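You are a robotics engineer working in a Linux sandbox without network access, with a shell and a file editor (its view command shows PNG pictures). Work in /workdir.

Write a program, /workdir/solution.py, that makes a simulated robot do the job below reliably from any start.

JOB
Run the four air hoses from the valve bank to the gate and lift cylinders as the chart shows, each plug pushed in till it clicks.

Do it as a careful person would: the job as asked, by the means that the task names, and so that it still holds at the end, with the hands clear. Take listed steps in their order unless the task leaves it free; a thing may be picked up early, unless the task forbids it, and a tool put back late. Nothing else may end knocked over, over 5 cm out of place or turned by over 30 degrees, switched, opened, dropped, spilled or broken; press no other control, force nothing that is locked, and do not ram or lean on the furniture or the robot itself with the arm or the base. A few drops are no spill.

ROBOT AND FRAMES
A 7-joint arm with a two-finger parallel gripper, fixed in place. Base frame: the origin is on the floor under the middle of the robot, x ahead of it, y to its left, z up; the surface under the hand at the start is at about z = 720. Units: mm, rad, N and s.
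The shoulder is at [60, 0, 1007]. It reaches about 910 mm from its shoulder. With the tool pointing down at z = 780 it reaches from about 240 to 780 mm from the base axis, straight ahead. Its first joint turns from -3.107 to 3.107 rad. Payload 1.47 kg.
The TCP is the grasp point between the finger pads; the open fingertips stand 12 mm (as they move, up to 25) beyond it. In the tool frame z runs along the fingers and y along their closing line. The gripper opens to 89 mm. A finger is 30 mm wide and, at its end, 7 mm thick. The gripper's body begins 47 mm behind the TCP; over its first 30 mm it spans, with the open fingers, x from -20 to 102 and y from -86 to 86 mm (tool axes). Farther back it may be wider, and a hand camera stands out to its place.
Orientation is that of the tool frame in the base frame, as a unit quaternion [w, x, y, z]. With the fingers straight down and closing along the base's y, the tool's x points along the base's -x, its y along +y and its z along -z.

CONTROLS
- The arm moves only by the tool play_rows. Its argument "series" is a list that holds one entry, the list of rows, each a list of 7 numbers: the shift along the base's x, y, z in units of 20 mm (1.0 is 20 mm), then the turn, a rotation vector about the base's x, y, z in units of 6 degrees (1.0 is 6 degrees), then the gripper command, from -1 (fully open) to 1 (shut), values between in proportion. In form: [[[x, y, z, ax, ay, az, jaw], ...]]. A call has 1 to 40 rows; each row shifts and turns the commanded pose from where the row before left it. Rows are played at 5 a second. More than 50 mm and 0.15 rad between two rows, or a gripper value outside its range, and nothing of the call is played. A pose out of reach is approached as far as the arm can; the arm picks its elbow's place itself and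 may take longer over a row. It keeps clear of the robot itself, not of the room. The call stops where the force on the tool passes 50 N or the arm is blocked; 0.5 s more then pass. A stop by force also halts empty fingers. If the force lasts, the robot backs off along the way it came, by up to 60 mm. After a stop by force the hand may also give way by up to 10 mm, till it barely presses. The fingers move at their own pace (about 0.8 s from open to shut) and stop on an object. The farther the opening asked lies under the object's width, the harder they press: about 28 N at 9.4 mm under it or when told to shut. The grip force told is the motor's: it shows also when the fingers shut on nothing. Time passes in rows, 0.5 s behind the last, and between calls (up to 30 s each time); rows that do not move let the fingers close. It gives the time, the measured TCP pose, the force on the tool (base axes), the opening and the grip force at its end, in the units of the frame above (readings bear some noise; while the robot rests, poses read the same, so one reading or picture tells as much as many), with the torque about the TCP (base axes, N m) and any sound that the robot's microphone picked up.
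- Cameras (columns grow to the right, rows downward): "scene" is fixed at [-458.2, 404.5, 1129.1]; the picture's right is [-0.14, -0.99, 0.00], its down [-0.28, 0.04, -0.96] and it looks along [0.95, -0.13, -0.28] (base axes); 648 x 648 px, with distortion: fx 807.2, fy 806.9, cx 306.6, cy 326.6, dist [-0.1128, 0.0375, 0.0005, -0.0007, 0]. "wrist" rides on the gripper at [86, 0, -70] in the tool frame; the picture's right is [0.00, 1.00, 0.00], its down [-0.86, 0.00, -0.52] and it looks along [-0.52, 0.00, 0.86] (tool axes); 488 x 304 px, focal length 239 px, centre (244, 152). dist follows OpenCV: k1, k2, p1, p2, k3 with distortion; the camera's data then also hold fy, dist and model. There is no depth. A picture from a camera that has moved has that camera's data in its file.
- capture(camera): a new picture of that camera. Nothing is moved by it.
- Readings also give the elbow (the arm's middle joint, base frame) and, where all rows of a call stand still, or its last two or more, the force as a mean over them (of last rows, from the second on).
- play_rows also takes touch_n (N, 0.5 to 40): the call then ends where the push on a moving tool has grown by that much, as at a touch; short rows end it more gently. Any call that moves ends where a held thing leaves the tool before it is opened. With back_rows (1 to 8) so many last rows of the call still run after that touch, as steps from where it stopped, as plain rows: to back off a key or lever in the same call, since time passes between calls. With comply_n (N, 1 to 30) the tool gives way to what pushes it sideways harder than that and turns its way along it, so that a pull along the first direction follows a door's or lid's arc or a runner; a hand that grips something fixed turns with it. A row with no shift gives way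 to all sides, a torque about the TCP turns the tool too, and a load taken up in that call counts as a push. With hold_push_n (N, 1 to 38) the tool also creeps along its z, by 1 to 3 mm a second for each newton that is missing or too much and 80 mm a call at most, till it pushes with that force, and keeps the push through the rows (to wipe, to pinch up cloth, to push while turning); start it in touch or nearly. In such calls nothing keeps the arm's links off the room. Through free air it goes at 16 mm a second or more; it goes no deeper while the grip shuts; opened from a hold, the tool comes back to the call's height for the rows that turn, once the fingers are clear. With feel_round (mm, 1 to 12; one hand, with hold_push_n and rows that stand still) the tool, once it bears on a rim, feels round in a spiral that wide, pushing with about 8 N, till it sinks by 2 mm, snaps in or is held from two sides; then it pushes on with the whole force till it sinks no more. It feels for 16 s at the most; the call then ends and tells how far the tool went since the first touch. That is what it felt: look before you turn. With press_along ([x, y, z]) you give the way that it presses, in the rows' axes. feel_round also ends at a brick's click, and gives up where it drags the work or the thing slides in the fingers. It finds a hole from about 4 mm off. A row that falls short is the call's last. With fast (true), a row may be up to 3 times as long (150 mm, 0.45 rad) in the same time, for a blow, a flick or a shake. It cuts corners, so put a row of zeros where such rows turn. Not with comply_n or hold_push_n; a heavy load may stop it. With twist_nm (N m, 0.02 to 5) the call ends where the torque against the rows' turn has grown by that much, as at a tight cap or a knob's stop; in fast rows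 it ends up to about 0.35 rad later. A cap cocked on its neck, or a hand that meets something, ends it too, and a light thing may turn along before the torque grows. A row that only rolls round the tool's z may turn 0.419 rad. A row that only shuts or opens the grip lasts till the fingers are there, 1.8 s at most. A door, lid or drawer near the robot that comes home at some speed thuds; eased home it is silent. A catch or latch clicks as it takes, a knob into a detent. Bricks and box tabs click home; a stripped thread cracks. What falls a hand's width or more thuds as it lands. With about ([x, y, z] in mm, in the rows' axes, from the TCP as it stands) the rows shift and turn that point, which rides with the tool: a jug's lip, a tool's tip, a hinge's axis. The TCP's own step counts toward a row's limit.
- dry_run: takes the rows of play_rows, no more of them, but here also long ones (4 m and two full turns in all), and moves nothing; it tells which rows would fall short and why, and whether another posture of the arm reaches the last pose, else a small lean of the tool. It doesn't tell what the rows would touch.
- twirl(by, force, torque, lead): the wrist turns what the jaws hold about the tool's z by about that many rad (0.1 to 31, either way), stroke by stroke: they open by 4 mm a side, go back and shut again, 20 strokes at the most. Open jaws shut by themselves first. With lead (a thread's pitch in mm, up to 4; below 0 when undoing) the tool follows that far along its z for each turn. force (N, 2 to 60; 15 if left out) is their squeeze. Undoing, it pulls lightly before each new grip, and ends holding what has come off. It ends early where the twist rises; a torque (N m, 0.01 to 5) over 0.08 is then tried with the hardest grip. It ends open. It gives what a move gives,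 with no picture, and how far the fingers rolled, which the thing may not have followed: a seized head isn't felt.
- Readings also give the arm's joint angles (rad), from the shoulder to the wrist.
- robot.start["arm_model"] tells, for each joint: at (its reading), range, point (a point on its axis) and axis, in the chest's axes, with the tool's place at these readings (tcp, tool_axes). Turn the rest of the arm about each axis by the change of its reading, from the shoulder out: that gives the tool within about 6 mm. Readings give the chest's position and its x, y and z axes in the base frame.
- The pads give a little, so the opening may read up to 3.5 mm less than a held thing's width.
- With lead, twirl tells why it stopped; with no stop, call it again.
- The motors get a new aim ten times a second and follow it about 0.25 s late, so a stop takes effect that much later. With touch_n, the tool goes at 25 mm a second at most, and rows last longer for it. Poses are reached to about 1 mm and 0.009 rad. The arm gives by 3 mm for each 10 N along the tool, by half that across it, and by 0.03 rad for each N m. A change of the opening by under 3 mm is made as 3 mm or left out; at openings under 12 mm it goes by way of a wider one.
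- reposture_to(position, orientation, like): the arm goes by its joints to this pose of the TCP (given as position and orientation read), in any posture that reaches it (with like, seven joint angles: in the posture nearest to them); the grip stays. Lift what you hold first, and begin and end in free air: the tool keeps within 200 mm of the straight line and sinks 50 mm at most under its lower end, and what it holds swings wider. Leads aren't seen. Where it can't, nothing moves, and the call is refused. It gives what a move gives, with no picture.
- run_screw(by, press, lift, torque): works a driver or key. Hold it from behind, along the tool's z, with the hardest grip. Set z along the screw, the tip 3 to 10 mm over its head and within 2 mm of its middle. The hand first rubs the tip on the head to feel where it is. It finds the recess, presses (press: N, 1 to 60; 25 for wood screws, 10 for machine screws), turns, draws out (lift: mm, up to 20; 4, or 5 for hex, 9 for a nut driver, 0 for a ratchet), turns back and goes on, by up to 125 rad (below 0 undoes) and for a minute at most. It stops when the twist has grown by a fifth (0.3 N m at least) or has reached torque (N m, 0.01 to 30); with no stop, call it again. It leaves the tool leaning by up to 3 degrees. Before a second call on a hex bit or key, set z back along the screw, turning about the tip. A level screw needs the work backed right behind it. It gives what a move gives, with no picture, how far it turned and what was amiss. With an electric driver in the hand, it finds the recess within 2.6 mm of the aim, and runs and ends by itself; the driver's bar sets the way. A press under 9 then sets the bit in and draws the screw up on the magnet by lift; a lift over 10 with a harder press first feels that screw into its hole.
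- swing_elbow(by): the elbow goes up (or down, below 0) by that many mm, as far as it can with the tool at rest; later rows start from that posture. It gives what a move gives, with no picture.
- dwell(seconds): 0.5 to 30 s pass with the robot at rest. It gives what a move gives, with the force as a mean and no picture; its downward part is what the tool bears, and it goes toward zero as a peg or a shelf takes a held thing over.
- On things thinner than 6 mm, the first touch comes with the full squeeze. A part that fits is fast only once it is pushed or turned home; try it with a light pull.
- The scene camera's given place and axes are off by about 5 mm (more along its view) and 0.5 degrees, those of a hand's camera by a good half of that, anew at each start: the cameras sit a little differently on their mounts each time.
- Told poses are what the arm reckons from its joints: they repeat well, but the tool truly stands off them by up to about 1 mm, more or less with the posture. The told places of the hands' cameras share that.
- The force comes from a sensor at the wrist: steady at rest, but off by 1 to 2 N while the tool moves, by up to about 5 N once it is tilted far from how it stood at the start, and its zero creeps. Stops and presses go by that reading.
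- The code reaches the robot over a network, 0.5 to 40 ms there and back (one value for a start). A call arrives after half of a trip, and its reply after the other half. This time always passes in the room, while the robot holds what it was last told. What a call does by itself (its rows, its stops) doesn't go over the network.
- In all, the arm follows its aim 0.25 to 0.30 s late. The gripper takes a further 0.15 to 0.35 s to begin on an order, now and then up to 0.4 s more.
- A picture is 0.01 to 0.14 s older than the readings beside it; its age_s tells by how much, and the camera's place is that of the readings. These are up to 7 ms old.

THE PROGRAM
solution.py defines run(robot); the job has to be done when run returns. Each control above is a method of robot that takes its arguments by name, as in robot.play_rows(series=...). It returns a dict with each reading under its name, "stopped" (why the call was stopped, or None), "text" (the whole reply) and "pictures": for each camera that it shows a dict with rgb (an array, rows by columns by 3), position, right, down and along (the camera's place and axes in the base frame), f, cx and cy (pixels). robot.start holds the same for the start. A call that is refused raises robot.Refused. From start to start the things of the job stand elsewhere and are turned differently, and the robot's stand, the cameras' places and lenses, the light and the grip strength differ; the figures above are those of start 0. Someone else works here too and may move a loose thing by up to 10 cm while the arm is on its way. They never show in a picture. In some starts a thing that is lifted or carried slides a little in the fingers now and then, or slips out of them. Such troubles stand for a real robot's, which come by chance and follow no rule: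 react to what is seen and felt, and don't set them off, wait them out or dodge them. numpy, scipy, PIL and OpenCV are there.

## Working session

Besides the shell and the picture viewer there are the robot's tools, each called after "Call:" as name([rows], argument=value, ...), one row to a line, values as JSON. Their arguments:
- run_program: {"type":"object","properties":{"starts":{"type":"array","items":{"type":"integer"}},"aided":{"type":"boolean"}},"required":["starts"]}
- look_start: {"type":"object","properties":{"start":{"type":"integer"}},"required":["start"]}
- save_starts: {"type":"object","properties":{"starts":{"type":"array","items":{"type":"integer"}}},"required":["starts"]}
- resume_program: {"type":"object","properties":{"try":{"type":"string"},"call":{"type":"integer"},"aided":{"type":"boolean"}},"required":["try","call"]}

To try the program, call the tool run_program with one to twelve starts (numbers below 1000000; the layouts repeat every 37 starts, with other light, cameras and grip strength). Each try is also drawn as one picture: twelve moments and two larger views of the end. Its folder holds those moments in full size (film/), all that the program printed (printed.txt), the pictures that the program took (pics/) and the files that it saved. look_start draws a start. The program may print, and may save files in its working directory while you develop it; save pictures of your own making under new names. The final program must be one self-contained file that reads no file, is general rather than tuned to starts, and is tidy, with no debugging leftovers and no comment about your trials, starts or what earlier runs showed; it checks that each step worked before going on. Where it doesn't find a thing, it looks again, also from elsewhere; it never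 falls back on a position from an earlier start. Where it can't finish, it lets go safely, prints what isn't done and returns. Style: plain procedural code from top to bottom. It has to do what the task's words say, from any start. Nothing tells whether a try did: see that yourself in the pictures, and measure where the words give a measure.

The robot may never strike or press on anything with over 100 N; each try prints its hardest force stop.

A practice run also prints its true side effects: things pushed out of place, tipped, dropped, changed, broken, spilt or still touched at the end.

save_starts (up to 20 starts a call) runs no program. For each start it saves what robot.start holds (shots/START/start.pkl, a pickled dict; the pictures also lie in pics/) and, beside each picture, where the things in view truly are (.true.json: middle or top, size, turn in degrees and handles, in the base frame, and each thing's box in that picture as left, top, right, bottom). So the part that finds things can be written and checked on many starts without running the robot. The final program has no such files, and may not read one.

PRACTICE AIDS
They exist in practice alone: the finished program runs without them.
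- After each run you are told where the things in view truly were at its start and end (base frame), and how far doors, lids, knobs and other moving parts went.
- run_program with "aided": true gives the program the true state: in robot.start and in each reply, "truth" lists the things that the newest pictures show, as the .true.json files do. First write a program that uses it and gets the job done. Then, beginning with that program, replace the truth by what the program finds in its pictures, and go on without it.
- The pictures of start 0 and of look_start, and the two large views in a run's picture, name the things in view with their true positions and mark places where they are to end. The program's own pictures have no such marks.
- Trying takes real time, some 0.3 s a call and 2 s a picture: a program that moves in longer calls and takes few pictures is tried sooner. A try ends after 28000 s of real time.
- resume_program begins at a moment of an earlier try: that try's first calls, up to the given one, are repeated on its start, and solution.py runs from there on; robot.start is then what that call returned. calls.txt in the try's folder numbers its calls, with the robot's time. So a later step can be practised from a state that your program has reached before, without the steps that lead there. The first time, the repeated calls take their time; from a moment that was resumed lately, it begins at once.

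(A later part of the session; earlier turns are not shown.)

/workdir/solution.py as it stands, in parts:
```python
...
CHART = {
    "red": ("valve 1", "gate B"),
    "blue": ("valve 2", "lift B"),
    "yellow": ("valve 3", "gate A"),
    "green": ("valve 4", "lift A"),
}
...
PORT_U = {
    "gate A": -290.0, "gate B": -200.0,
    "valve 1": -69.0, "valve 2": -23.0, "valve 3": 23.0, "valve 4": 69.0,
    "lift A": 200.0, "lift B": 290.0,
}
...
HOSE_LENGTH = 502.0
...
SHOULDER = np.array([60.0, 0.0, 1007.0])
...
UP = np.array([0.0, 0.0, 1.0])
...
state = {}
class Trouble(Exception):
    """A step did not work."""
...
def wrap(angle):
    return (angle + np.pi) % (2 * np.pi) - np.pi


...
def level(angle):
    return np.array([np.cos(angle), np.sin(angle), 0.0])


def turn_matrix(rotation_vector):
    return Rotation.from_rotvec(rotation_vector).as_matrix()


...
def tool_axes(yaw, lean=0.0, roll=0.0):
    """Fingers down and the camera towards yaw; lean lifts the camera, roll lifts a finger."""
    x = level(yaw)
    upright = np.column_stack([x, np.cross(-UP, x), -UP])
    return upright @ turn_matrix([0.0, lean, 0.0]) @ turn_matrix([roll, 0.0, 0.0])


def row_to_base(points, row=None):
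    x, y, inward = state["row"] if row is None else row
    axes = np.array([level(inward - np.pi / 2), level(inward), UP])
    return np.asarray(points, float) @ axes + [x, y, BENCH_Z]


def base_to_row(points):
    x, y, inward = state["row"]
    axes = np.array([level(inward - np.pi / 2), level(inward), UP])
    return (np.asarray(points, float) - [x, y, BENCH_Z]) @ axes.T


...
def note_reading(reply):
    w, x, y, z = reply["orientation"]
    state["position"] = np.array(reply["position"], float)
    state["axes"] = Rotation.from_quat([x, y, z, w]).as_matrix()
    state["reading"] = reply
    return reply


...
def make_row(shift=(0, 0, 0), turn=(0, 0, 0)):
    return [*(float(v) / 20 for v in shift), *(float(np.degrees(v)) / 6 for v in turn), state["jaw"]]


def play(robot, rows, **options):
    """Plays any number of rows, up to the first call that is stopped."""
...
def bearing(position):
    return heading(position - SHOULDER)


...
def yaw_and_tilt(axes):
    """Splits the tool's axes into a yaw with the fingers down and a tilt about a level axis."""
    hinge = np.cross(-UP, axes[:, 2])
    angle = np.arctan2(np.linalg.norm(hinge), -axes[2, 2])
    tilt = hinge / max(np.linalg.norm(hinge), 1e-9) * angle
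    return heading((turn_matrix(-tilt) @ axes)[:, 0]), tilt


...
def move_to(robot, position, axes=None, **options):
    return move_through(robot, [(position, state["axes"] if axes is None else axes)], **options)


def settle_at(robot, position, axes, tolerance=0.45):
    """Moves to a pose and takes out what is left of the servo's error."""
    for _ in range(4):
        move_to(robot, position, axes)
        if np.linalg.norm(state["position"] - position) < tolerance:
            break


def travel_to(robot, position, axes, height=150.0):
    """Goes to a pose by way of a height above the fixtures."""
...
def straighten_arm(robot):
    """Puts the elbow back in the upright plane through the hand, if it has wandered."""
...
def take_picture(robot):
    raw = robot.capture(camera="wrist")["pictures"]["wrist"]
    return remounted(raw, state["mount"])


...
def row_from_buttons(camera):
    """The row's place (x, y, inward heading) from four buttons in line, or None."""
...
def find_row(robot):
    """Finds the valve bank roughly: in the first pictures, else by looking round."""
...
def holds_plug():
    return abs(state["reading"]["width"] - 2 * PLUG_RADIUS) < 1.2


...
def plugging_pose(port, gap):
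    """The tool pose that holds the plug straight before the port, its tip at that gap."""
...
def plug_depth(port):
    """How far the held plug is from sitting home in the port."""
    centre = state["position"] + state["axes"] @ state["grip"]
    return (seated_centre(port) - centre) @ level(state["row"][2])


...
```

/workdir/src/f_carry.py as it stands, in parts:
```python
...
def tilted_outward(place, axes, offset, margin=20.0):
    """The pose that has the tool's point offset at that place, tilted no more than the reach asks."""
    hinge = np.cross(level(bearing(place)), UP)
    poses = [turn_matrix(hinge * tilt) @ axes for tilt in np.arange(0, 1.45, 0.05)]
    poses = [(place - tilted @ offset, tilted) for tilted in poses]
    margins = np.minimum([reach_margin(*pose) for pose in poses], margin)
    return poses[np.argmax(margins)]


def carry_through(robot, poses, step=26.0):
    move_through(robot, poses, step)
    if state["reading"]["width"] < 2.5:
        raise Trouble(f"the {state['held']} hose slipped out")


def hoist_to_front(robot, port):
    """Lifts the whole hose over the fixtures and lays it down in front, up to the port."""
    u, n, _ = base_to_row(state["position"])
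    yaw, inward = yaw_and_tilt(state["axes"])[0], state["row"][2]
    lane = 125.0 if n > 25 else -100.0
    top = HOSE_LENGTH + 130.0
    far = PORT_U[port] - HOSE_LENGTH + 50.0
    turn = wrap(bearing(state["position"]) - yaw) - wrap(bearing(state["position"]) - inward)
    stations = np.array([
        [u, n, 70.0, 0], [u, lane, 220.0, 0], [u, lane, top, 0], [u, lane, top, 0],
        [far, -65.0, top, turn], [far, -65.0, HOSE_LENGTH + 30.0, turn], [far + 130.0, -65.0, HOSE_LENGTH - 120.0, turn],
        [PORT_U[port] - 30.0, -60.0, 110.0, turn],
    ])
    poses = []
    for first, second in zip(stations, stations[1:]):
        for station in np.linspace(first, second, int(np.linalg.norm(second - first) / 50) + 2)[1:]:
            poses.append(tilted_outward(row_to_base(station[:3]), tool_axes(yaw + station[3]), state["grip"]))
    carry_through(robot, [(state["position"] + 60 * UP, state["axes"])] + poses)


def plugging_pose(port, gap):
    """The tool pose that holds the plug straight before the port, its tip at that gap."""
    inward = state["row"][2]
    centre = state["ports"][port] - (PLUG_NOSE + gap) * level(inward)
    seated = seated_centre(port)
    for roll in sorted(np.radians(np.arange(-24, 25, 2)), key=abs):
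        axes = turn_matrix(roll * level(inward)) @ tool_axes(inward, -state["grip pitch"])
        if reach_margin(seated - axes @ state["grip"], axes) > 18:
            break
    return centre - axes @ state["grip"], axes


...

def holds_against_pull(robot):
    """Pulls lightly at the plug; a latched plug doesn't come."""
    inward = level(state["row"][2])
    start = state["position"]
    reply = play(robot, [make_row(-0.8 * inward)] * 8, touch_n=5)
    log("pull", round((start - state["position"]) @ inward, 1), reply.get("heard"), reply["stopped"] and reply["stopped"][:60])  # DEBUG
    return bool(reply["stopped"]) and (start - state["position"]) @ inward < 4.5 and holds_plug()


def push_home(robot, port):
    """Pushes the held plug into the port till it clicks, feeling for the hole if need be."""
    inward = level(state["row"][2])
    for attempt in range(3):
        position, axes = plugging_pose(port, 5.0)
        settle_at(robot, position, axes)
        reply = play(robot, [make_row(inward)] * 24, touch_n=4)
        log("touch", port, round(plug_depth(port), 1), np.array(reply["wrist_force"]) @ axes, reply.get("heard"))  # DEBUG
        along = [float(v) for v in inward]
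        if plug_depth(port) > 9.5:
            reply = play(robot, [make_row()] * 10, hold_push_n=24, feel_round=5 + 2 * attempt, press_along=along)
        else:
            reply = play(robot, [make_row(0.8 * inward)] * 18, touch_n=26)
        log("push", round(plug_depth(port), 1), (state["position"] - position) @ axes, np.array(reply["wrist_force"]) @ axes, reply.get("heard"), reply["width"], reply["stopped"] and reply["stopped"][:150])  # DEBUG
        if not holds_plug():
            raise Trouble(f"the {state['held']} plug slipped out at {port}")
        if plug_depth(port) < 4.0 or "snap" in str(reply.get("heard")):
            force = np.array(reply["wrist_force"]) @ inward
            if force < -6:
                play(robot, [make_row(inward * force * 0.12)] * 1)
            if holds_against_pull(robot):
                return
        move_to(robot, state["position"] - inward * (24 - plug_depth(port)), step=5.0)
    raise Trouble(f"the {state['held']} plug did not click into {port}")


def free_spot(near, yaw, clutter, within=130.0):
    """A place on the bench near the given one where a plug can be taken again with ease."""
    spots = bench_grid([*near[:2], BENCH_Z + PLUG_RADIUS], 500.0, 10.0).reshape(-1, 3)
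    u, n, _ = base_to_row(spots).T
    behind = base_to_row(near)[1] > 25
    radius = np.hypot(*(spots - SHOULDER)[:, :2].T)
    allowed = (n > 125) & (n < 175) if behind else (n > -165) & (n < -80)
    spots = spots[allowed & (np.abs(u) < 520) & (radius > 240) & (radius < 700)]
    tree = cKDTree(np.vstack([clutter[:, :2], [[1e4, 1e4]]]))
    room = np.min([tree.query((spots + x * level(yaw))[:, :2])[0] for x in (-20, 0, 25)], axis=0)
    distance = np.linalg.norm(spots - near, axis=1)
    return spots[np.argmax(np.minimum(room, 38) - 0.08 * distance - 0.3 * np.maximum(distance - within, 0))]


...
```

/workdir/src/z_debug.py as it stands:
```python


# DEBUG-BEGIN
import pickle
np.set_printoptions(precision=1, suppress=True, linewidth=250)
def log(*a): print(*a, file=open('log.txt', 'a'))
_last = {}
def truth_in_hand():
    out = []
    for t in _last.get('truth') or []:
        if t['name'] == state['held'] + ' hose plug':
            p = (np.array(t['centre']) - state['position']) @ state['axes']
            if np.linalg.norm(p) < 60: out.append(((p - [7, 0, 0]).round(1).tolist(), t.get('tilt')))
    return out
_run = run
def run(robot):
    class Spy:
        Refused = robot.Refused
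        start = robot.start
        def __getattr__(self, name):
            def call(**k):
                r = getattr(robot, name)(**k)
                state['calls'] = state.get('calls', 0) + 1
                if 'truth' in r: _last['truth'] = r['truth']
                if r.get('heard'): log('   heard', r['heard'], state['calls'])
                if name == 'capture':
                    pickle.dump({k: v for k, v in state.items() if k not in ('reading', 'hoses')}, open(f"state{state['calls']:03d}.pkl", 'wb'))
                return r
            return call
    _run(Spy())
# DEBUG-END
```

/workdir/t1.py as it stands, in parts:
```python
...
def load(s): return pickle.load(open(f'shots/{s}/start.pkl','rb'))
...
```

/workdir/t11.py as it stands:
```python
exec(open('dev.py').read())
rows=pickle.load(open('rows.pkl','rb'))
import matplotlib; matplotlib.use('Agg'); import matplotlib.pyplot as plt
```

View /workdir/v/a.png

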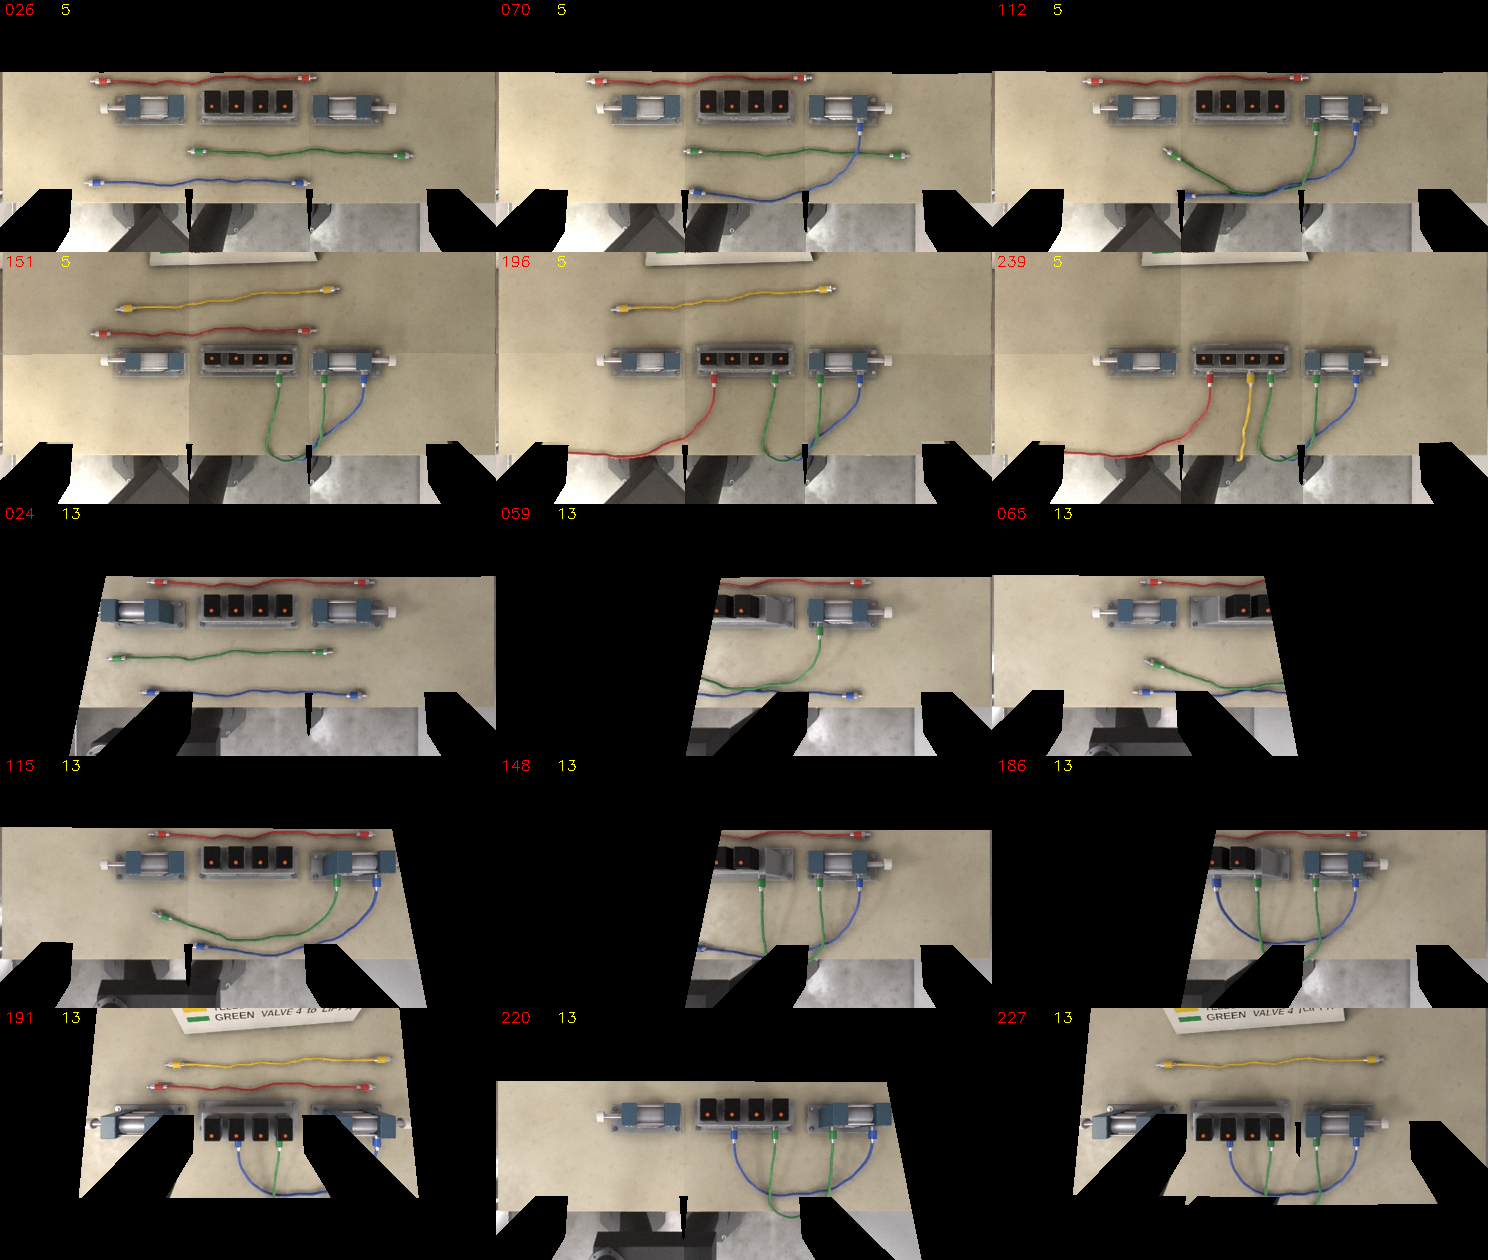

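```bash
cd /workdir && python3 -c "import mujoco" 2>&1 | tail -1; sed -n '/task green valve 4 False 139/,/task green valve 4 False 308/p' runs/014_start7/log.txt | cut -c1-200; sed -n '/task red valve 1/,$p' runs/014_start7/log.txt | cut -c1-200;  awk '$2>150 && $2<185' runs/014_start7/calls.txt; ls runs/014_start7/state*.pkl | head -40 | tr '\n' ' '
```

```text
=== task green valve 4 False 139.6 90
close green [-202.3 -160.8    6.2] [168.   -2.7] 0.87
grasp [-0. -0.  0.] True
hover [0.8 0.1 0. ] 0.1 0.82
grip 0.6 [ 2.6 -0.1 17.5] 15.6 [0.0, -0.2, 0.2]
in hand [-11.6   0.5  30.5] -4.1 0.87 [([1.1, -0.0, 17.5], 90)]
in hand [-10.3   0.4  30.1] 6.7 0.71 [([0.3, -0.5, 17.2], 91)]
touch valve 4 8.2 [-1.2  0.4  0.2] None
push 1.5 [17.4  0.6 -0.2] [-18.1  -3.4  -9.3] None 15.6 None
pull 0.4 None None
touch valve 4 8.3 [-1.3  0.7  0.6] None
push 1.6 [17.3  0.6 -0.3] [-18.4  -3.   -7.1] None 15.6 None
pull 1.1 None None
touch valve 4 8.4 [-1.4  0.3  0.3] None
push 1.7 [17.1  0.9 -0. ] [-17.9  -3.2  -8.1] None 15.6 None
pull 0.8 None None
TROUBLE the green plug did not click into valve 4 204.6 129 None [ 69.1 -44.7  59.5] [ 0.5  0.4 -0.3  2.2  0.2  0.6 -0.7]
put down [ 69.  -84.5   8. ] 150.0
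tasks [(19, 'blue', [-122.0, -86.0], 'valve 2', False), (29, 'green', [64.0, -87.0], 'valve 4', False), (103, 'red', [-310.0, 115.0], 'valve 1', True), (147, 'red', [194.0, 94.0], 'valve 1', True)]
=== task blue valve 2 False 229.1 146
close blue [-120.5  -86.4    6.8] [160.  -4.] 0.93
grasp [-0. -0.  0.] True
hover [ 1. -0.  0.] 0.1 0.9
grip 0.6 [ 2.1 -0.2 17.8] 15.6 [1.1, 0.5, 1.7]
in hand [-19.1   0.4  36.4] -10.4 0.81 [([1.4, -0.0, 17.8], 90)]
in hand [-17.1   0.6  32.8] -7.2 0.81 [([0.5, -0.3, 17.5], 90)]
touch valve 2 8.2 [-1.4  0.4  0.2] None
push 1.6 [17.3  0.7 -0.1] [-17.1  -0.4  -7.4] None 15.6 None
pull 0.2 None None
touch valve 2 8.4 [-1.   0.4  0.3] None
push 1.6 [17.2  0.6 -0. ] [-17.8  -0.6  -7.6] None 15.6 None
pull 0.6 None None
touch valve 2 8.4 [-1.3 -0.  -0.1] None
push 0.3 [18.6  0.7  0. ] [-10.7   0.8  -4.8] None 15.6 None
   heard snap 184
pull 0.2 None stopped in row 8: the force on the tool changed by as much a
tasks [(20, 'green', [35.0, -123.0], 'valve 4', False), (103, 'red', [-310.0, 115.0], 'valve 1', True), (147, 'red', [194.0, 94.0], 'valve 1', True)]
=== task green valve 4 False 308.0 196
=== task red valve 1 True 574.6 386
close red [-308.4  117.     6. ] [176.   -4.4] 0.95
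grasp [-0. -0.  0.] True
hover [0.6 0.4 0. ] 0.6 0.92
grip 1.1 [ 0.8  0.3 17.6] 16.0 [-0.2, -0.1, 2.3]
in hand [-8.4 -0.4 25.5] -6.1 0.95 [([-0.4, -0.6, 17.6], 90)]
in hand [-12.9  -0.2  28.1] -3.2 0.79 [([-0.4, -0.7, 17.1], 90)]
touch valve 1 9.6 [-0.7  0.3  0.5] None
push 0.9 [19.   1.  -1.6] [-0.4  0.1  0.9] None 15.6 stopped in row 10: it sank and bears again, or is held from two sides; the commanded pose is now the measured one
pull 0.1 None stopped in row 5: the force on the tool changed by as much a
tasks [(19, 'red', [-87.0, -211.0], 'gate B', False), (110, 'green', [42.0, -84.0], 'valve 4', False)]
=== task red gate B False 638.9 421
TROUBLE the red plug is not where it was seen 646.5 425 None [ -87.  -210.2  133.2] [-0.1 -0.6  0.5  2.9  0.4  0.8  2.5]
98 150.7 s play_rows
99 150.7 s capture
100 153.3 s play_rows
101 155.1 s play_rows
102 155.1 s capture
103 159.1 s play_rows
104 159.1 s capture
105 160.7 s play_rows
106 161.4 s play_rows
107 162.2 s play_rows
108 163.0 s play_rows
109 166.5 s play_rows
110 170.7 s play_rows
111 171.5 s play_rows
112 173.7 s play_rows
113 175.3 s play_rows
114 176.1 s play_rows
115 176.8 s play_rows
116 180.3 s play_rows
117 184.5 s play_rows
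runs/014_start7/state002.pkl runs/014_start7/state004.pkl runs/014_start7/state006.pkl runs/014_start7/state008.pkl runs/014_start7/state010.pkl runs/014_start7/state013.pkl runs/014_start7/state015.pkl runs/014_start7/state018.pkl runs/014_start7/state021.pkl runs/014_start7/state023.pkl runs/014_start7/state025.pkl runs/014_start7/state032.pkl runs/014_start7/state035.pkl runs/014_start7/state037.pkl runs/014_start7/state050.pkl runs/014_start7/state053.pkl runs/014_start7/state056.pkl runs/014_start7/state058.pkl runs/014_start7/state060.pkl runs/014_start7/state066.pkl runs/014_start7/state069.pkl runs/014_start7/state071.pkl runs/014_start7/state085.pkl runs/014_start7/state087.pkl runs/014_start7/state090.pkl runs/014_start7/state092.pkl runs/014_start7/state094.pkl runs/014_start7/state099.pkl runs/014_start7/state102.pkl runs/014_start7/state104.pkl runs/014_start7/state141.pkl runs/014_start7/state143.pkl runs/014_start7/state146.pkl runs/014_start7/state148.pkl runs/014_start7/state150.pkl runs/014_start7/state154.pkl runs/014_start7/state157.pkl runs/014_start7/state159.pkl runs/014_start7/state191.pkl runs/014_start7/state194.pkl 
```

```bash
cd /workdir && cat > res.py <<'E'
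# res.py run call bodyfile : solution.py that restores the state saved at that capture call and runs body(robot)
import sys,pickle,glob,base64
run,call,body=sys.argv[1],int(sys.argv[2]),sys.argv[3]
f=[f for f in sorted(glob.glob(f'{run}/state*.pkl')) if int(f[-7:-4])<=call][-1]
st=pickle.load(open(f,'rb'));st['calls']=call
src=''.join(open(g).read() for g in sorted(glob.glob('src/[a-y]_*.py')))
src+=f'''

def run(robot):
    import base64,pickle
    state.clear();state.update(pickle.loads(base64.b64decode({base64.b64encode(pickle.dumps(st))!r})))
    state.setdefault("hoses",{{c:np.zeros((0,3)) for c in CHART}})
    note_reading(robot.dwell(seconds=.5))
'''+''.join('    '+l for l in open(body))+open('src/z_debug.py').read()
open('solution.py','w').write(src);compile(src,'s','exec');print(f)
E
cat > b1.txt <<'E'
port='valve 4';n=level(state['row'][2]);u=level(state['row'][2]-np.pi/2)
def rep(tag):
    r=state['reading'];F=np.array(r['wrist_force']);d=state['position']-P
    log(tag,round(plug_depth(port),1),np.array([d@u,d[2]]),np.array([F@u,F@n,F[2]]),(np.array(r['moment'])@u).round(2),r.get('heard'),r['width'],r['grip_force'],(r['stopped'] or '')[:60])
P,R=plugging_pose(port,5.0)
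settle_at(robot,P,R);rep('at')
play(robot,[make_row(n)]*24,touch_n=4);rep('touch')
for i in range(14):
    r=play(robot,[make_row(n*1.5),make_row()]);rep('step')
    if r.get('heard'): break
take_picture(robot);log(truth_in_hand())
for i in range(14):
    r=play(robot,[make_row(-n*2),make_row()]);rep('back')
    if r.get('heard'): break
take_picture(robot);log(truth_in_hand())
for dz in (1.0,2.0,-1.0):
    settle_at(robot,P+UP*dz,R);rep(f'at {dz}')
    play(robot,[make_row(n)]*24,touch_n=4);rep('touch')
    play(robot,[make_row()]*10,hold_push_n=32,press_along=[float(v) for v in n]);rep('hold')
    take_picture(robot);log(truth_in_hand())
    play(robot,[make_row(-n*2)]*14);rep('out')
    take_picture(robot);log(truth_in_hand())
E
python3 res.py runs/014_start7 104 b1.txt
```

```text
runs/014_start7/state104.pkl
```

Call:
resume_program(try="runs/014_start7", call=104, aided=true)

```text
start 7: the program ran to its end; ended at 221 s after 49 calls; force stops 0; side effects: air green hose a is still touched; picture: runs/015_start7/film.png
truly, at the start (base frame, mm): red air hose middle [556.0, 300.0, 724.0]; red hose plug middle [382.0, 490.0, 728.0], turned -174.0 degrees; red hose plug middle [731.0, 110.0, 728.0], turned -163.0 degrees; blue air hose middle [463.0, 146.0, 724.0]; blue hose plug middle [284.0, 332.0, 728.0], turned 71.0 degrees; blue hose plug middle [641.0, -41.0, 728.0], turned -147.0 degrees; yellow air hose middle [688.0, 258.0, 724.0]; yellow hose plug middle [486.0, 419.0, 728.0], turned -146.0 degrees; yellow hose plug middle [889.0, 97.0, 728.0], turned 159.0 degrees; green air hose middle [384.0, 137.0, 724.0]; green hose plug middle [189.0, 306.0, 728.0], turned 143.0 degrees; green hose plug middle [579.0, -32.0, 728.0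], turned -150.0 degrees
truly, at the end (base frame, mm): red air hose middle [556.0, 300.0, 724.0]; red hose plug middle [382.0, 490.0, 728.0], turned -174.0 degrees; blue air hose middle [517.0, 17.0, 733.0]; blue hose plug middle [373.0, 215.0, 728.0], turned 25.0 degrees; blue hose plug middle [720.0, -29.0, 762.0], turned -39.0 degrees; yellow air hose middle [688.0, 258.0, 724.0]; yellow hose plug middle [486.0, 419.0, 728.0], turned -146.0 degrees; green air hose middle [512.0, -10.0, 739.0]; green hose plug middle [562.0, 125.0, 761.0], turned -27.0 degrees; green hose plug middle [657.0, 34.0, 762.0], turned -51.0 degrees; hose chart middle [746.0, 410.0, 853.0], turned -50.0 degrees
```

```bash
cd /workdir; cat runs/015*/log.txt | cut -c1-170
```

```text
at 18.5 [-0.3 -0.1] [-0.1 -0.1 -0.5] 0.01 None 15.6 27.5 
touch 8.6 [ 0.8 -0.1] [ 0.8 -1.3 -0.7] 0.0 None 15.6 27.7 stopped in row 15: the force on the tool changed by as much 
step 8.8 [0.5 0.1] [ 2.3 -2.6 -1.6] -0.06 None 15.6 28.2 
step 7.6 [ 0.7 -0.1] [ 0.8 -5.3  1.2] -0.02 None 15.6 27.8 
step 7.3 [ 0.6 -0. ] [ 0.7 -6.2  0.3] -0.04 None 15.6 28.4 
step 4.1 [ 0.8 -0.1] [ 0.8 -4.5  0.8] 0.01 None 15.6 28.0 
step 3.9 [ 0.8 -0. ] [ 0.6 -6.4  0.5] -0.03 None 15.6 27.5 
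step 3.5 [ 0.8 -0. ] [ 0.8 -8.1  2.5] -0.01 None 15.6 27.7 
step 3.0 [ 0.7 -0. ] [ -0.  -10.5   3.7] -0.04 None 15.6 27.6 
step 2.5 [0.7 0.1] [ -0.7 -13.2   5.1] -0.05 None 15.6 28.3 
step 2.1 [1.  0.3] [ -2.1 -15.1   6.2] -0.06 None 15.6 28.0 
step 1.8 [0.9 0.3] [ -1.7 -16.8   6.7] -0.08 None 15.6 27.3 
   heard snap 119
step -2.7 [0.8 0.3] [ -0.6 -11.9   4. ] -0.09 snap 15.6 28.3 
[([0.7, -0.5, 17.7], 90)]
back -2.7 [0.8 0.3] [ 0.6 -8.9  2.5] -0.12 None 15.6 28.0 
back -2.7 [0.7 0.2] [ 0.8 -5.   0.9] -0.09 None 15.6 28.3 
back -2.7 [0.7 0.2] [ 2.4 -1.3 -2.6] -0.11 None 15.6 27.8 
back -2.5 [0.6 0.1] [ 4.   4.3 -5.1] -0.06 None 15.6 28.1 
back -2.6 [0.6 0.1] [ 4.8  6.9 -6.4] -0.05 None 15.6 28.0 
back -1.9 [ 0.6 -0.2] [ 5.3  9.  -7.4] -0.03 None 15.6 27.5 
back 0.2 [ 0.5 -0. ] [ 4.4  9.  -7.3] -0.05 None 15.6 28.1 
back 5.4 [ 0.4 -0. ] [ 3.3  2.5 -4. ] -0.08 None 15.6 27.2 
   heard pop 129
back 9.8 [0.4 0.3] [ 1.3 -1.8 -1.5] 0.18 pop 15.6 28.1 
[([1.1, -0.9, 17.8], 90)]
at 1.0 18.5 [0.2 0.8] [ 0.   0.  -0.5] 0.0 None 15.6 27.9 
touch 8.1 [0.5 0.2] [ 0.2 -1.3 -0.5] 0.02 None 15.6 27.3 stopped in row 14: the force on the tool changed by as much 
   heard snap 134
hold -3.6 [ 0.8 -0.5] [ -6.1 -31.7  12.8] -0.36 snap 15.6 28.0 
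[([-0.3, -0.5, 16.8], 91)]
   heard pop 136
out 8.5 [ 0.4 -0.8] [ 0.4 -1.2 -1.7] 0.11 pop 15.6 28.0 
[([0.6, -0.3, 17.6], 92)]
at 2.0 18.6 [-0.   2.2] [-0.1 -0.1 -0.6] 0.03 None 15.6 28.3 
touch 8.9 [-0.1  0.5] [-0.  -0.8 -2. ] -0.04 None 15.6 27.3 stopped in row 13: the force on the tool changed by as much 
   heard snap 141
hold -4.2 [ 1.  -0.6] [ -5.8 -32.1  10.9] -0.39 snap 15.6 28.3 
[([-0.8, -0.5, 16.7], 91)]
out 4.4 [ 0.5 -0.7] [ 1.6  3.5 -7.2] -0.13 None 15.6 28.0 
[([-0.7, -0.2, 16.8], 91)]
   heard pop 145
at -1.0 18.4 [ 1. -1.] [-0.1  0.1 -0.6] 0.01 None 15.6 28.0 
touch 8.1 [ 0.8 -0.9] [-0.6 -0.8  0. ] 0.03 None 15.6 28.2 stopped in row 13: the force on the tool changed by as much 
   heard snap 150
hold -4.5 [ 0.9 -1.5] [ -7.1 -32.1  15. ] -0.34 snap 15.6 28.4 
[([-1.2, -0.5, 16.8], 92)]
out -1.4 [ 0.3 -1.8] [ 3.1 12.4 -8.1] -0.08 None 15.6 27.9 
[([-0.9, -0.1, 16.7], 93)]
```

```bash
cd /workdir && python3 - <<'E'
s=open('src/f_carry.py').read()
a=s.index('def hoist_to_front');b=s.index('def plugging_pose')
s=s[:a]+'''def raise_elbow(robot):
    if abs(state["reading"]["joint angles"][2]) > 0.3:
        try:
            note_reading(robot.swing_elbow(by=200))
        except robot.Refused:
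            pass
    log("   elbow", base_to_row(state["position"]).round(), np.round(state["reading"]["joint angles"], 1), state["reading"]["time"])  # DEBUG


def glide(robot, stations):
    """Takes the held plug through stations (u, n, z, heading in the row frame), easing in and out."""
    stations = np.array(stations, float)
    marks = np.append(0, np.cumsum(np.linalg.norm(np.diff(stations, axis=0) * [1, 1, 1, 200], axis=1)))
    count = int(np.clip(marks[-1] / 18, 6, 38))
    poses = []
    for mark in marks[-1] * (0.5 - 0.5 * np.cos(np.linspace(0, np.pi, count + 1)[1:])):
        *place, angle = (np.interp(mark, marks, values) for values in stations.T)
        poses.append(tilted_outward(row_to_base(place), tool_axes(state["row"][2] - np.pi / 2 + angle), state["grip"]))
    log("   before", np.round(state["reading"]["joint angles"], 1))  # DEBUG
    carry_through(robot, poses, 45.0)
    log("   after ", np.round(state["reading"]["joint angles"], 1))  # DEBUG
    raise_elbow(robot)


def held_station():
    """The held plug's place and heading in the row frame."""
    centre = state["position"] + state["axes"] @ state["grip"]
    outward = bearing(centre)
    yaw = outward - wrap(outward - yaw_and_tilt(state["axes"])[0])
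    return np.append(base_to_row(centre), wrap(outward - state["row"][2]) + np.pi / 2 + yaw - outward)


def hoist_to_front(robot, port):
    """Lifts the whole hose over the fixtures and lays it down in front of them, up to the port."""
    carry_through(robot, [(state["position"] - 22 * state["axes"][:, 2], state["axes"]),
                          (state["position"] - 22 * state["axes"][:, 2] + 60 * UP, state["axes"])])
    u, n, _, angle = start = held_station()
    lane = 125.0 if n > 25 else -70.0
    top = HOSE_LENGTH + 100.0
    far = max(PORT_U[port] - 470.0, -530.0) + 70.0
    lifted = [min(u, -170.0), lane, top, angle]
    glide(robot, [start, [u, lane, 250.0, angle], lifted])
    glide(robot, [lifted, [far, -45.0, top, 0.0]])
    glide(robot, [[far, -45.0, top, 0.0], [far, -45.0, HOSE_LENGTH, 0.0], [far + 110.0, -45.0, HOSE_LENGTH - 150.0, 0.0],
                  [PORT_U[port] - 20.0, -48.0, 115.0, 0.0]])


'''+s[b:]
a=s.index('def holds_against_pull');b=s.index('def free_spot')
s=s[:a]+'''def push_home(robot, port):
    """Pushes the held plug into the port till it clicks, feeling for the hole on the way."""
    inward = level(state["row"][2])
    along = [float(v) for v in inward]
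    for attempt in range(3):
        settle_at(robot, *plugging_pose(port, 4.0))
        position = state["position"]  # DEBUG
        steps = [([make_row(inward)] * 24, dict(touch_n=4)),
                 ([make_row()] * 10, dict(hold_push_n=27, feel_round=5 + 2 * attempt, press_along=along)),
                 ([make_row()] * 10, dict(hold_push_n=32 + 3 * attempt, press_along=along))]
        for rows, options in steps:
            reply = play(robot, rows, **options)
            log("push", port, round(plug_depth(port), 1), (state["position"] - position) @ state["axes"], np.array(reply["wrist_force"]) @ state["axes"], reply.get("heard"), reply["width"])  # DEBUG
            if "snap" in str(reply.get("heard")):
                return
            if not holds_plug():
                raise Trouble(f"the {state['held']} plug slipped out at {port}")
            if "feel_round" in options and plug_depth(port) > 10:
                break
        move_to(robot, position, step=5.0)
    raise Trouble(f"the {state['held']} plug did not click into {port}")


'''+s[b:]
s=s.replace("        position = state[\"position\"]  # DEBUG\n","        position = state[\"position\"]\n")
s=s.replace('''    poses = [turn_matrix(hinge * tilt) @ axes for tilt in np.arange(0, 1.45, 0.05)]''','''    poses = [turn_matrix(hinge * tilt) @ axes for tilt in np.arange(0, 1.45, 0.02)]''')
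open('src/f_carry.py','w').write(s)
import pickle
rows=pickle.load(open('rows.pkl','rb'))
open('b2.txt','w').write('''
def run(robot):
    state.clear();state.update(jaw=-1.0,mount=np.zeros(6),grip=np.array([2,0,17.5]),held='x');note_reading(robot.start)
    rows=%r
    state['row']=np.array(min(rows.values(),key=lambda r:0))
    c=[row_from_buttons(c) for c in robot.start['pictures'].values()];c=[r for r in c if r is not None]
    if c: state['row']=c[0]
    else: find_row(robot)
    log('shoulder',base_to_row(SHOULDER))
    for u,n,port in((-200,110,'valve 1'),(-320,190,'valve 3')):
        try:
            travel_to(robot,*tilted_outward(row_to_base([u,n,130]),tool_axes(state['row'][2]+np.pi/2),state['grip']));straighten_arm(robot)
            hoist_to_front(robot,port)
        except Trouble as e: log('TROUBLE',e,base_to_row(state['position']),state['reading']['joint angles'],state['reading']['text'][:400])
'''%{k:[float(x) for x in v] for k,v in list(rows.items())[:1]})
E
cat src/[a-y]_*.py b2.txt src/z_debug.py > solution.py
```

```text
(no output)
```

Call:
run_program(starts=[13,25,2,19], aided=true)

```text
start 13: the program ran to its end; ended at 44 s after 13 calls; force stops 0; side effects: none; picture: runs/016_start13/film.png
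truly, at the start (base frame, mm): red air hose middle [273.0, 603.0, 724.0]; red hose plug middle [15.0, 604.0, 728.0], turned -127.0 degrees; red hose plug middle [531.0, 603.0, 728.0], turned -115.0 degrees; blue air hose middle [254.0, 328.0, 724.0]; blue hose plug middle [-4.0, 332.0, 728.0], turned 116.0 degrees; blue hose plug middle [512.0, 324.0, 728.0], turned -102.0 degrees; yellow air hose middle [316.0, 665.0, 724.0]; yellow hose plug middle [58.0, 659.0, 728.0], turned -106.0 degrees; yellow hose plug middle [574.0, 671.0, 728.0], turned -161.0 degrees; green air hose middle [170.0, 423.0, 724.0]; green hose plug middle [-87.0, 415.0, 728.0], turned -174.0 degrees; green hose plug middle [428.0, 431.0, 728.0], turned -108.0 degrees
truly, at the end (base frame, mm): red air hose middle [273.0, 603.0, 724.0]; red hose plug middle [15.0, 604.0, 728.0], turned -127.0 degrees; red hose plug middle [531.0, 603.0, 728.0], turned -115.0 degrees; blue air hose middle [254.0, 328.0, 724.0]; blue hose plug middle [-4.0, 332.0, 728.0], turned 116.0 degrees; yellow air hose middle [316.0, 665.0, 724.0]; yellow hose plug middle [58.0, 659.0, 728.0], turned -106.0 degrees; yellow hose plug middle [574.0, 671.0, 728.0], turned -161.0 degrees; green air hose middle [170.0, 423.0, 724.0]; green hose plug middle [-87.0, 415.0, 728.0], turned -174.0 degrees; green hose plug middle [428.0, 431.0, 728.0], turned -108.0 degrees

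start 25: the program ran to its end; ended at 63 s after 14 calls; force stops 0; side effects: none; picture: runs/016_start25/film.png
truly, at the start (base frame, mm): red air hose middle [527.0, -402.0, 725.0]; red hose plug middle [495.0, -146.0, 728.0], turned -172.0 degrees; red hose plug middle [558.0, -659.0, 728.0], turned 7.0 degrees; blue air hose middle [250.0, -431.0, 724.0]; blue hose plug middle [221.0, -178.0, 728.0], turned -172.0 degrees; blue hose plug middle [222.0, -686.0, 728.0], turned 153.0 degrees; yellow air hose middle [520.0, -321.0, 724.0]; yellow hose plug middle [538.0, -64.0, 728.0], turned 159.0 degrees; yellow hose plug middle [487.0, -577.0, 728.0], turned 137.0 degrees; green air hose middle [320.0, -338.0, 724.0]; green hose plug middle [330.0, -80.0, 728.0], turned 152.0 degrees; green hose plug middle [309.0, -596.0, 728.0], turned 159.0 degrees
truly, at the end (base frame, mm): red air hose middle [527.0, -402.0, 725.0]; red hose plug middle [495.0, -146.0, 728.0], turned -172.0 degrees; blue air hose middle [250.0, -431.0, 724.0]; blue hose plug middle [221.0, -178.0, 728.0], turned -172.0 degrees; blue hose plug middle [222.0, -686.0, 728.0], turned 153.0 degrees; yellow air hose middle [520.0, -321.0, 724.0]; yellow hose plug middle [538.0, -64.0, 728.0], turned 159.0 degrees; green air hose middle [320.0, -338.0, 724.0]; green hose plug middle [330.0, -80.0, 728.0], turned 152.0 degrees; green hose plug middle [309.0, -596.0, 728.0], turned 159.0 degrees; hose chart middle [729.0, -392.0, 853.0], turned -99.0 degrees

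start 2: the program ran to its end; ended at 58 s after 14 calls; force stops 0; side effects: none; picture: runs/016_start2/film.png
truly, at the start (base frame, mm): red air hose middle [634.0, 260.0, 724.0]; red hose plug middle [445.0, 435.0, 728.0], turned 62.0 degrees; red hose plug middle [819.0, 83.0, 728.0], turned 93.0 degrees; blue air hose middle [388.0, 192.0, 724.0]; blue hose plug middle [197.0, 365.0, 728.0], turned 70.0 degrees; blue hose plug middle [579.0, 18.0, 728.0], turned -144.0 degrees; yellow air hose middle [610.0, 360.0, 725.0]; yellow hose plug middle [440.0, 542.0, 728.0], turned -120.0 degrees; yellow hose plug middle [691.0, 125.0, 728.0], turned -9.0 degrees; green air hose middle [509.0, 38.0, 724.0]; green hose plug middle [327.0, 221.0, 728.0], turned 141.0 degrees; green hose plug middle [690.0, -145.0, 728.0], turned -157.0 degrees; hose chart middle [775.0, 405.0, 853.0], turned -48.0 degrees
truly, at the end (base frame, mm): red air hose middle [634.0, 260.0, 724.0]; red hose plug middle [445.0, 435.0, 728.0], turned 62.0 degrees; red hose plug middle [819.0, 83.0, 728.0], turned 93.0 degrees; blue air hose middle [388.0, 192.0, 724.0]; blue hose plug middle [197.0, 365.0, 728.0], turned 70.0 degrees; blue hose plug middle [579.0, 18.0, 728.0], turned -144.0 degrees; yellow air hose middle [610.0, 360.0, 725.0]; yellow hose plug middle [440.0, 542.0, 728.0], turned -120.0 degrees; yellow hose plug middle [691.0, 125.0, 728.0], turned -9.0 degrees; green air hose middle [509.0, 38.0, 724.0]; green hose plug middle [327.0, 221.0, 728.0], turned 141.0 degrees; green hose plug middle [690.0, -145.0, 728.0], turned -157.0 degrees; hose chart middle [775.0, 405.0, 853.0], turned -48.0 degrees

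start 19: the program ran to its end; ended at 36 s after 12 calls; force stops 0; side effects: none; picture: runs/016_start19/film.png
truly, at the start (base frame, mm): red air hose middle [206.0, 590.0, 724.0]; red hose plug middle [-50.0, 562.0, 728.0], turned 151.0 degrees; red hose plug middle [463.0, 616.0, 728.0], turned -149.0 degrees; blue air hose middle [60.0, 372.0, 724.0]; blue hose plug middle [-197.0, 358.0, 728.0], turned 106.0 degrees; blue hose plug middle [318.0, 385.0, 728.0], turned -95.0 degrees; yellow air hose middle [257.0, 555.0, 725.0]; yellow hose plug middle [25.0, 655.0, 728.0], turned -120.0 degrees; yellow hose plug middle [508.0, 539.0, 728.0], turned 102.0 degrees; green air hose middle [216.0, 347.0, 725.0]; green hose plug middle [-40.0, 379.0, 729.0], turned 4.0 degrees; green hose plug middle [472.0, 318.0, 728.0], turned -101.0 degrees
truly, at the end (base frame, mm): red air hose middle [206.0, 590.0, 724.0]; red hose plug middle [-50.0, 562.0, 728.0], turned 151.0 degrees; red hose plug middle [463.0, 616.0, 728.0], turned -149.0 degrees; blue air hose middle [60.0, 372.0, 724.0]; blue hose plug middle [-197.0, 358.0, 728.0], turned 106.0 degrees; blue hose plug middle [318.0, 385.0, 728.0], turned -95.0 degrees; yellow air hose middle [257.0, 555.0, 725.0]; yellow hose plug middle [25.0, 655.0, 728.0], turned -120.0 degrees; yellow hose plug middle [508.0, 539.0, 728.0], turned 102.0 degrees; green air hose middle [216.0, 347.0, 725.0]; green hose plug middle [-40.0, 379.0, 729.0], turned 4.0 degrees; green hose plug middle [472.0, 318.0, 728.0], turned -101.0 degrees
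```

```bash
cd /workdir; for d in runs/016*; do echo $d; grep -v before $d/log.txt | cut -c1-470; done
```

```text
runs/016_start13
shoulder [-176.6 -504.4  287. ]
   after  [ 1.2  0.2  0.5  1.  -0.1  1.2 -1.5]
   elbow [-197.  113.  615.] [ 1.2  0.2  0.5  1.  -0.1  1.2 -1.5] 11.1
TROUBLE the hand fell 98 mm short (out of reach) [-375.1    0.3  616.5] [1.059, 0.691, 2.04, 0.96, -1.178, 1.857, 1.381] time: 19.6
position: [-135.7, 505.8, 1336.5]
orientation: [-0.256, 0.85, 0.459, 0.035]
wrist_force: [0.0, -0.2, 0.0]
moment: [0.02, -0.01, 0.02]
width: 88.8
grip_force: 0.0
joint angles: [1.059, 0.691, 2.04, 0.96, -1.178, 1.857, 1.381]
elbow: [102.1, 170.0, 1248.1]
joints allow a turn about the tool's z of: [0.175, -4.363]
chest position: [0.1, 0.0, 1006.8]
chest axes: [[1.0, 0.0, 0.0], [0.0, 1.0,
   after  [ 1.3  0.2  0.6  1.  -0.2  1.2 -1.2]
   elbow [-316.  114.  615.] [ 1.3  0.2  0.6  1.  -0.2  1.2 -1.2] 33.2
TROUBLE the hand fell 32 mm short (out of reach) [-364.9  -21.7  617.4] [1.152, 0.799, 2.271, 0.955, -1.419, 2.068, 1.831] time: 43.9
position: [-125.6, 483.8, 1337.4]
orientation: [-0.236, 0.93, 0.281, -0.015]
wrist_force: [0.1, 0.1, -0.1]
moment: [0.0, 0.02, 0.01]
width: 88.8
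grip_force: 0.1
joint angles: [1.152, 0.799, 2.271, 0.955, -1.419, 2.068, 1.831]
elbow: [99.1, 187.1, 1234.9]
joints allow a turn about the tool's z of: [0.349, -4.887]
chest position: [0.1, 0.0, 1006.8]
chest axes: [[1.0, 0.0, 0.0], [0.0, 1.0,
runs/016_start19
shoulder [ -72.1 -454.8  287. ]
   after  [ 1.4  0.1  0.5  1.  -0.1  1.3 -1.3]
   elbow [-196.  116.  616.] [ 1.4  0.1  0.5  1.  -0.1  1.3 -1.3] 10.4
TROUBLE the hand fell 166 mm short (out of reach) [-315.    36.8  615.8] [1.22, 0.785, 2.168, 0.967, -1.36, 1.922, 0.794] time: 16.8
position: [-184.2, 491.0, 1335.8]
orientation: [-0.247, 0.638, 0.723, 0.1]
wrist_force: [-0.2, 0.2, 0.1]
moment: [-0.02, -0.04, -0.02]
width: 88.7
grip_force: 0.1
joint angles: [1.22, 0.785, 2.168, 0.967, -1.36, 1.922, 0.794]
elbow: [83.1, 189.9, 1234.9]
out of reach, approached as far as the arm can: row 19 (row 19: the arm would meet the robot's body; short by 6.0 mm and 0.052 rad)
jo
   after  [ 1.2  0.9  2.1  0.9 -1.5  1.7 -0.7]
   elbow [-313.  114.  616.] [ 1.4  0.2  0.7  1.  -0.2  1.2 -1.1] 29.2
TROUBLE the hand fell 110 mm short (out of reach) [-335.8   51.8  614.8] [1.208, 0.77, 2.086, 0.995, -1.311, 1.794, 0.525] time: 36.1
position: [-205.0, 505.9, 1334.8]
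orientation: [-0.258, 0.526, 0.798, 0.144]
wrist_force: [-0.1, 0.0, 0.3]
moment: [-0.01, -0.03, -0.03]
width: 88.7
grip_force: 0.2
joint angles: [1.208, 0.77, 2.086, 0.995, -1.311, 1.794, 0.525]
elbow: [82.9, 188.8, 1235.0]
joints allow a turn about the tool's z of: [0.0, -3.491]
chest position: [0.1, -0.1, 1007.1]
chest axes: [[1.0, 0.0, 0.0], [0.0, 1.
runs/016_start2
shoulder [-202.5 -447.6  287. ]
   after  [ 0.7  0.1  0.1  1.1 -0.   1.4 -1.6]
   elbow [-198.  116.  617.] [ 0.7  0.1  0.1  1.1 -0.   1.4 -1.6] 8.6
   after  [ 1.  -0.   0.4  1.1 -0.   1.7  2.1]
   elbow [-459.  -51.  618.] [ 1.  -0.   0.4  1.1 -0.   1.7  2.1] 18.0
   after  [ 0.6 -0.  -0.1  2.4  0.   0.7  1.3]
   elbow [-90. -48. 133.] [ 0.6 -0.  -0.1  2.4  0.   0.7  1.3] 25.6
   after  [ 0.6  0.1  0.5  1.  -0.1  1.4 -1.3]
   elbow [-316.  115.  617.] [ 0.6  0.1  0.5  1.  -0.1  1.4 -1.3] 39.2
   after  [ 0.7 -0.   0.5  1.   0.   1.8  2. ]
   elbow [-376.  -49.  619.] [ 0.7 -0.   0.5  1.   0.   1.8  2. ] 50.0
   after  [ 0.3  0.1 -0.   2.3  0.   0.8  1.1]
   elbow [  1. -49. 132.] [ 0.3  0.1 -0.   2.3  0.   0.8  1.1] 57.6
runs/016_start25
shoulder [-340.7 -333.1  287. ]
   after  [-0.3  0.   0.   1.  -0.   1.7 -1.9]
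   elbow [-199.  120.  618.] [-0.3  0.   0.   1.  -0.   1.7 -1.9] 14.4
   after  [-0.4 -0.2  0.6  1.   0.1  2.2  1.8]
   elbow [-461.  -46.  620.] [-0.4 -0.2  0.6  1.   0.1  2.2  1.8] 24.6
   after  [-0.6 -0.1 -0.1  2.5 -0.   0.7  0.9]
   elbow [-91. -48. 132.] [-0.6 -0.1 -0.1  2.5 -0.   0.7  0.9] 32.1
   after  [-0.2 -0.   0.2  1.   0.   1.8 -1.6]
   elbow [-318.  119.  619.] [-0.2 -0.   0.2  1.   0.   1.8 -1.6] 44.6
   after  [-0.5 -0.2  0.4  1.   0.1  2.3  1.6]
   elbow [-379.  -44.  619.] [-0.5 -0.2  0.4  1.   0.1  2.3  1.6] 55.4
   after  [-0.7  0.1 -0.2  2.3  0.   0.8  0.7]
   elbow [  2. -48. 132.] [-0.7  0.1 -0.2  2.3  0.   0.8  0.7] 63.0
```

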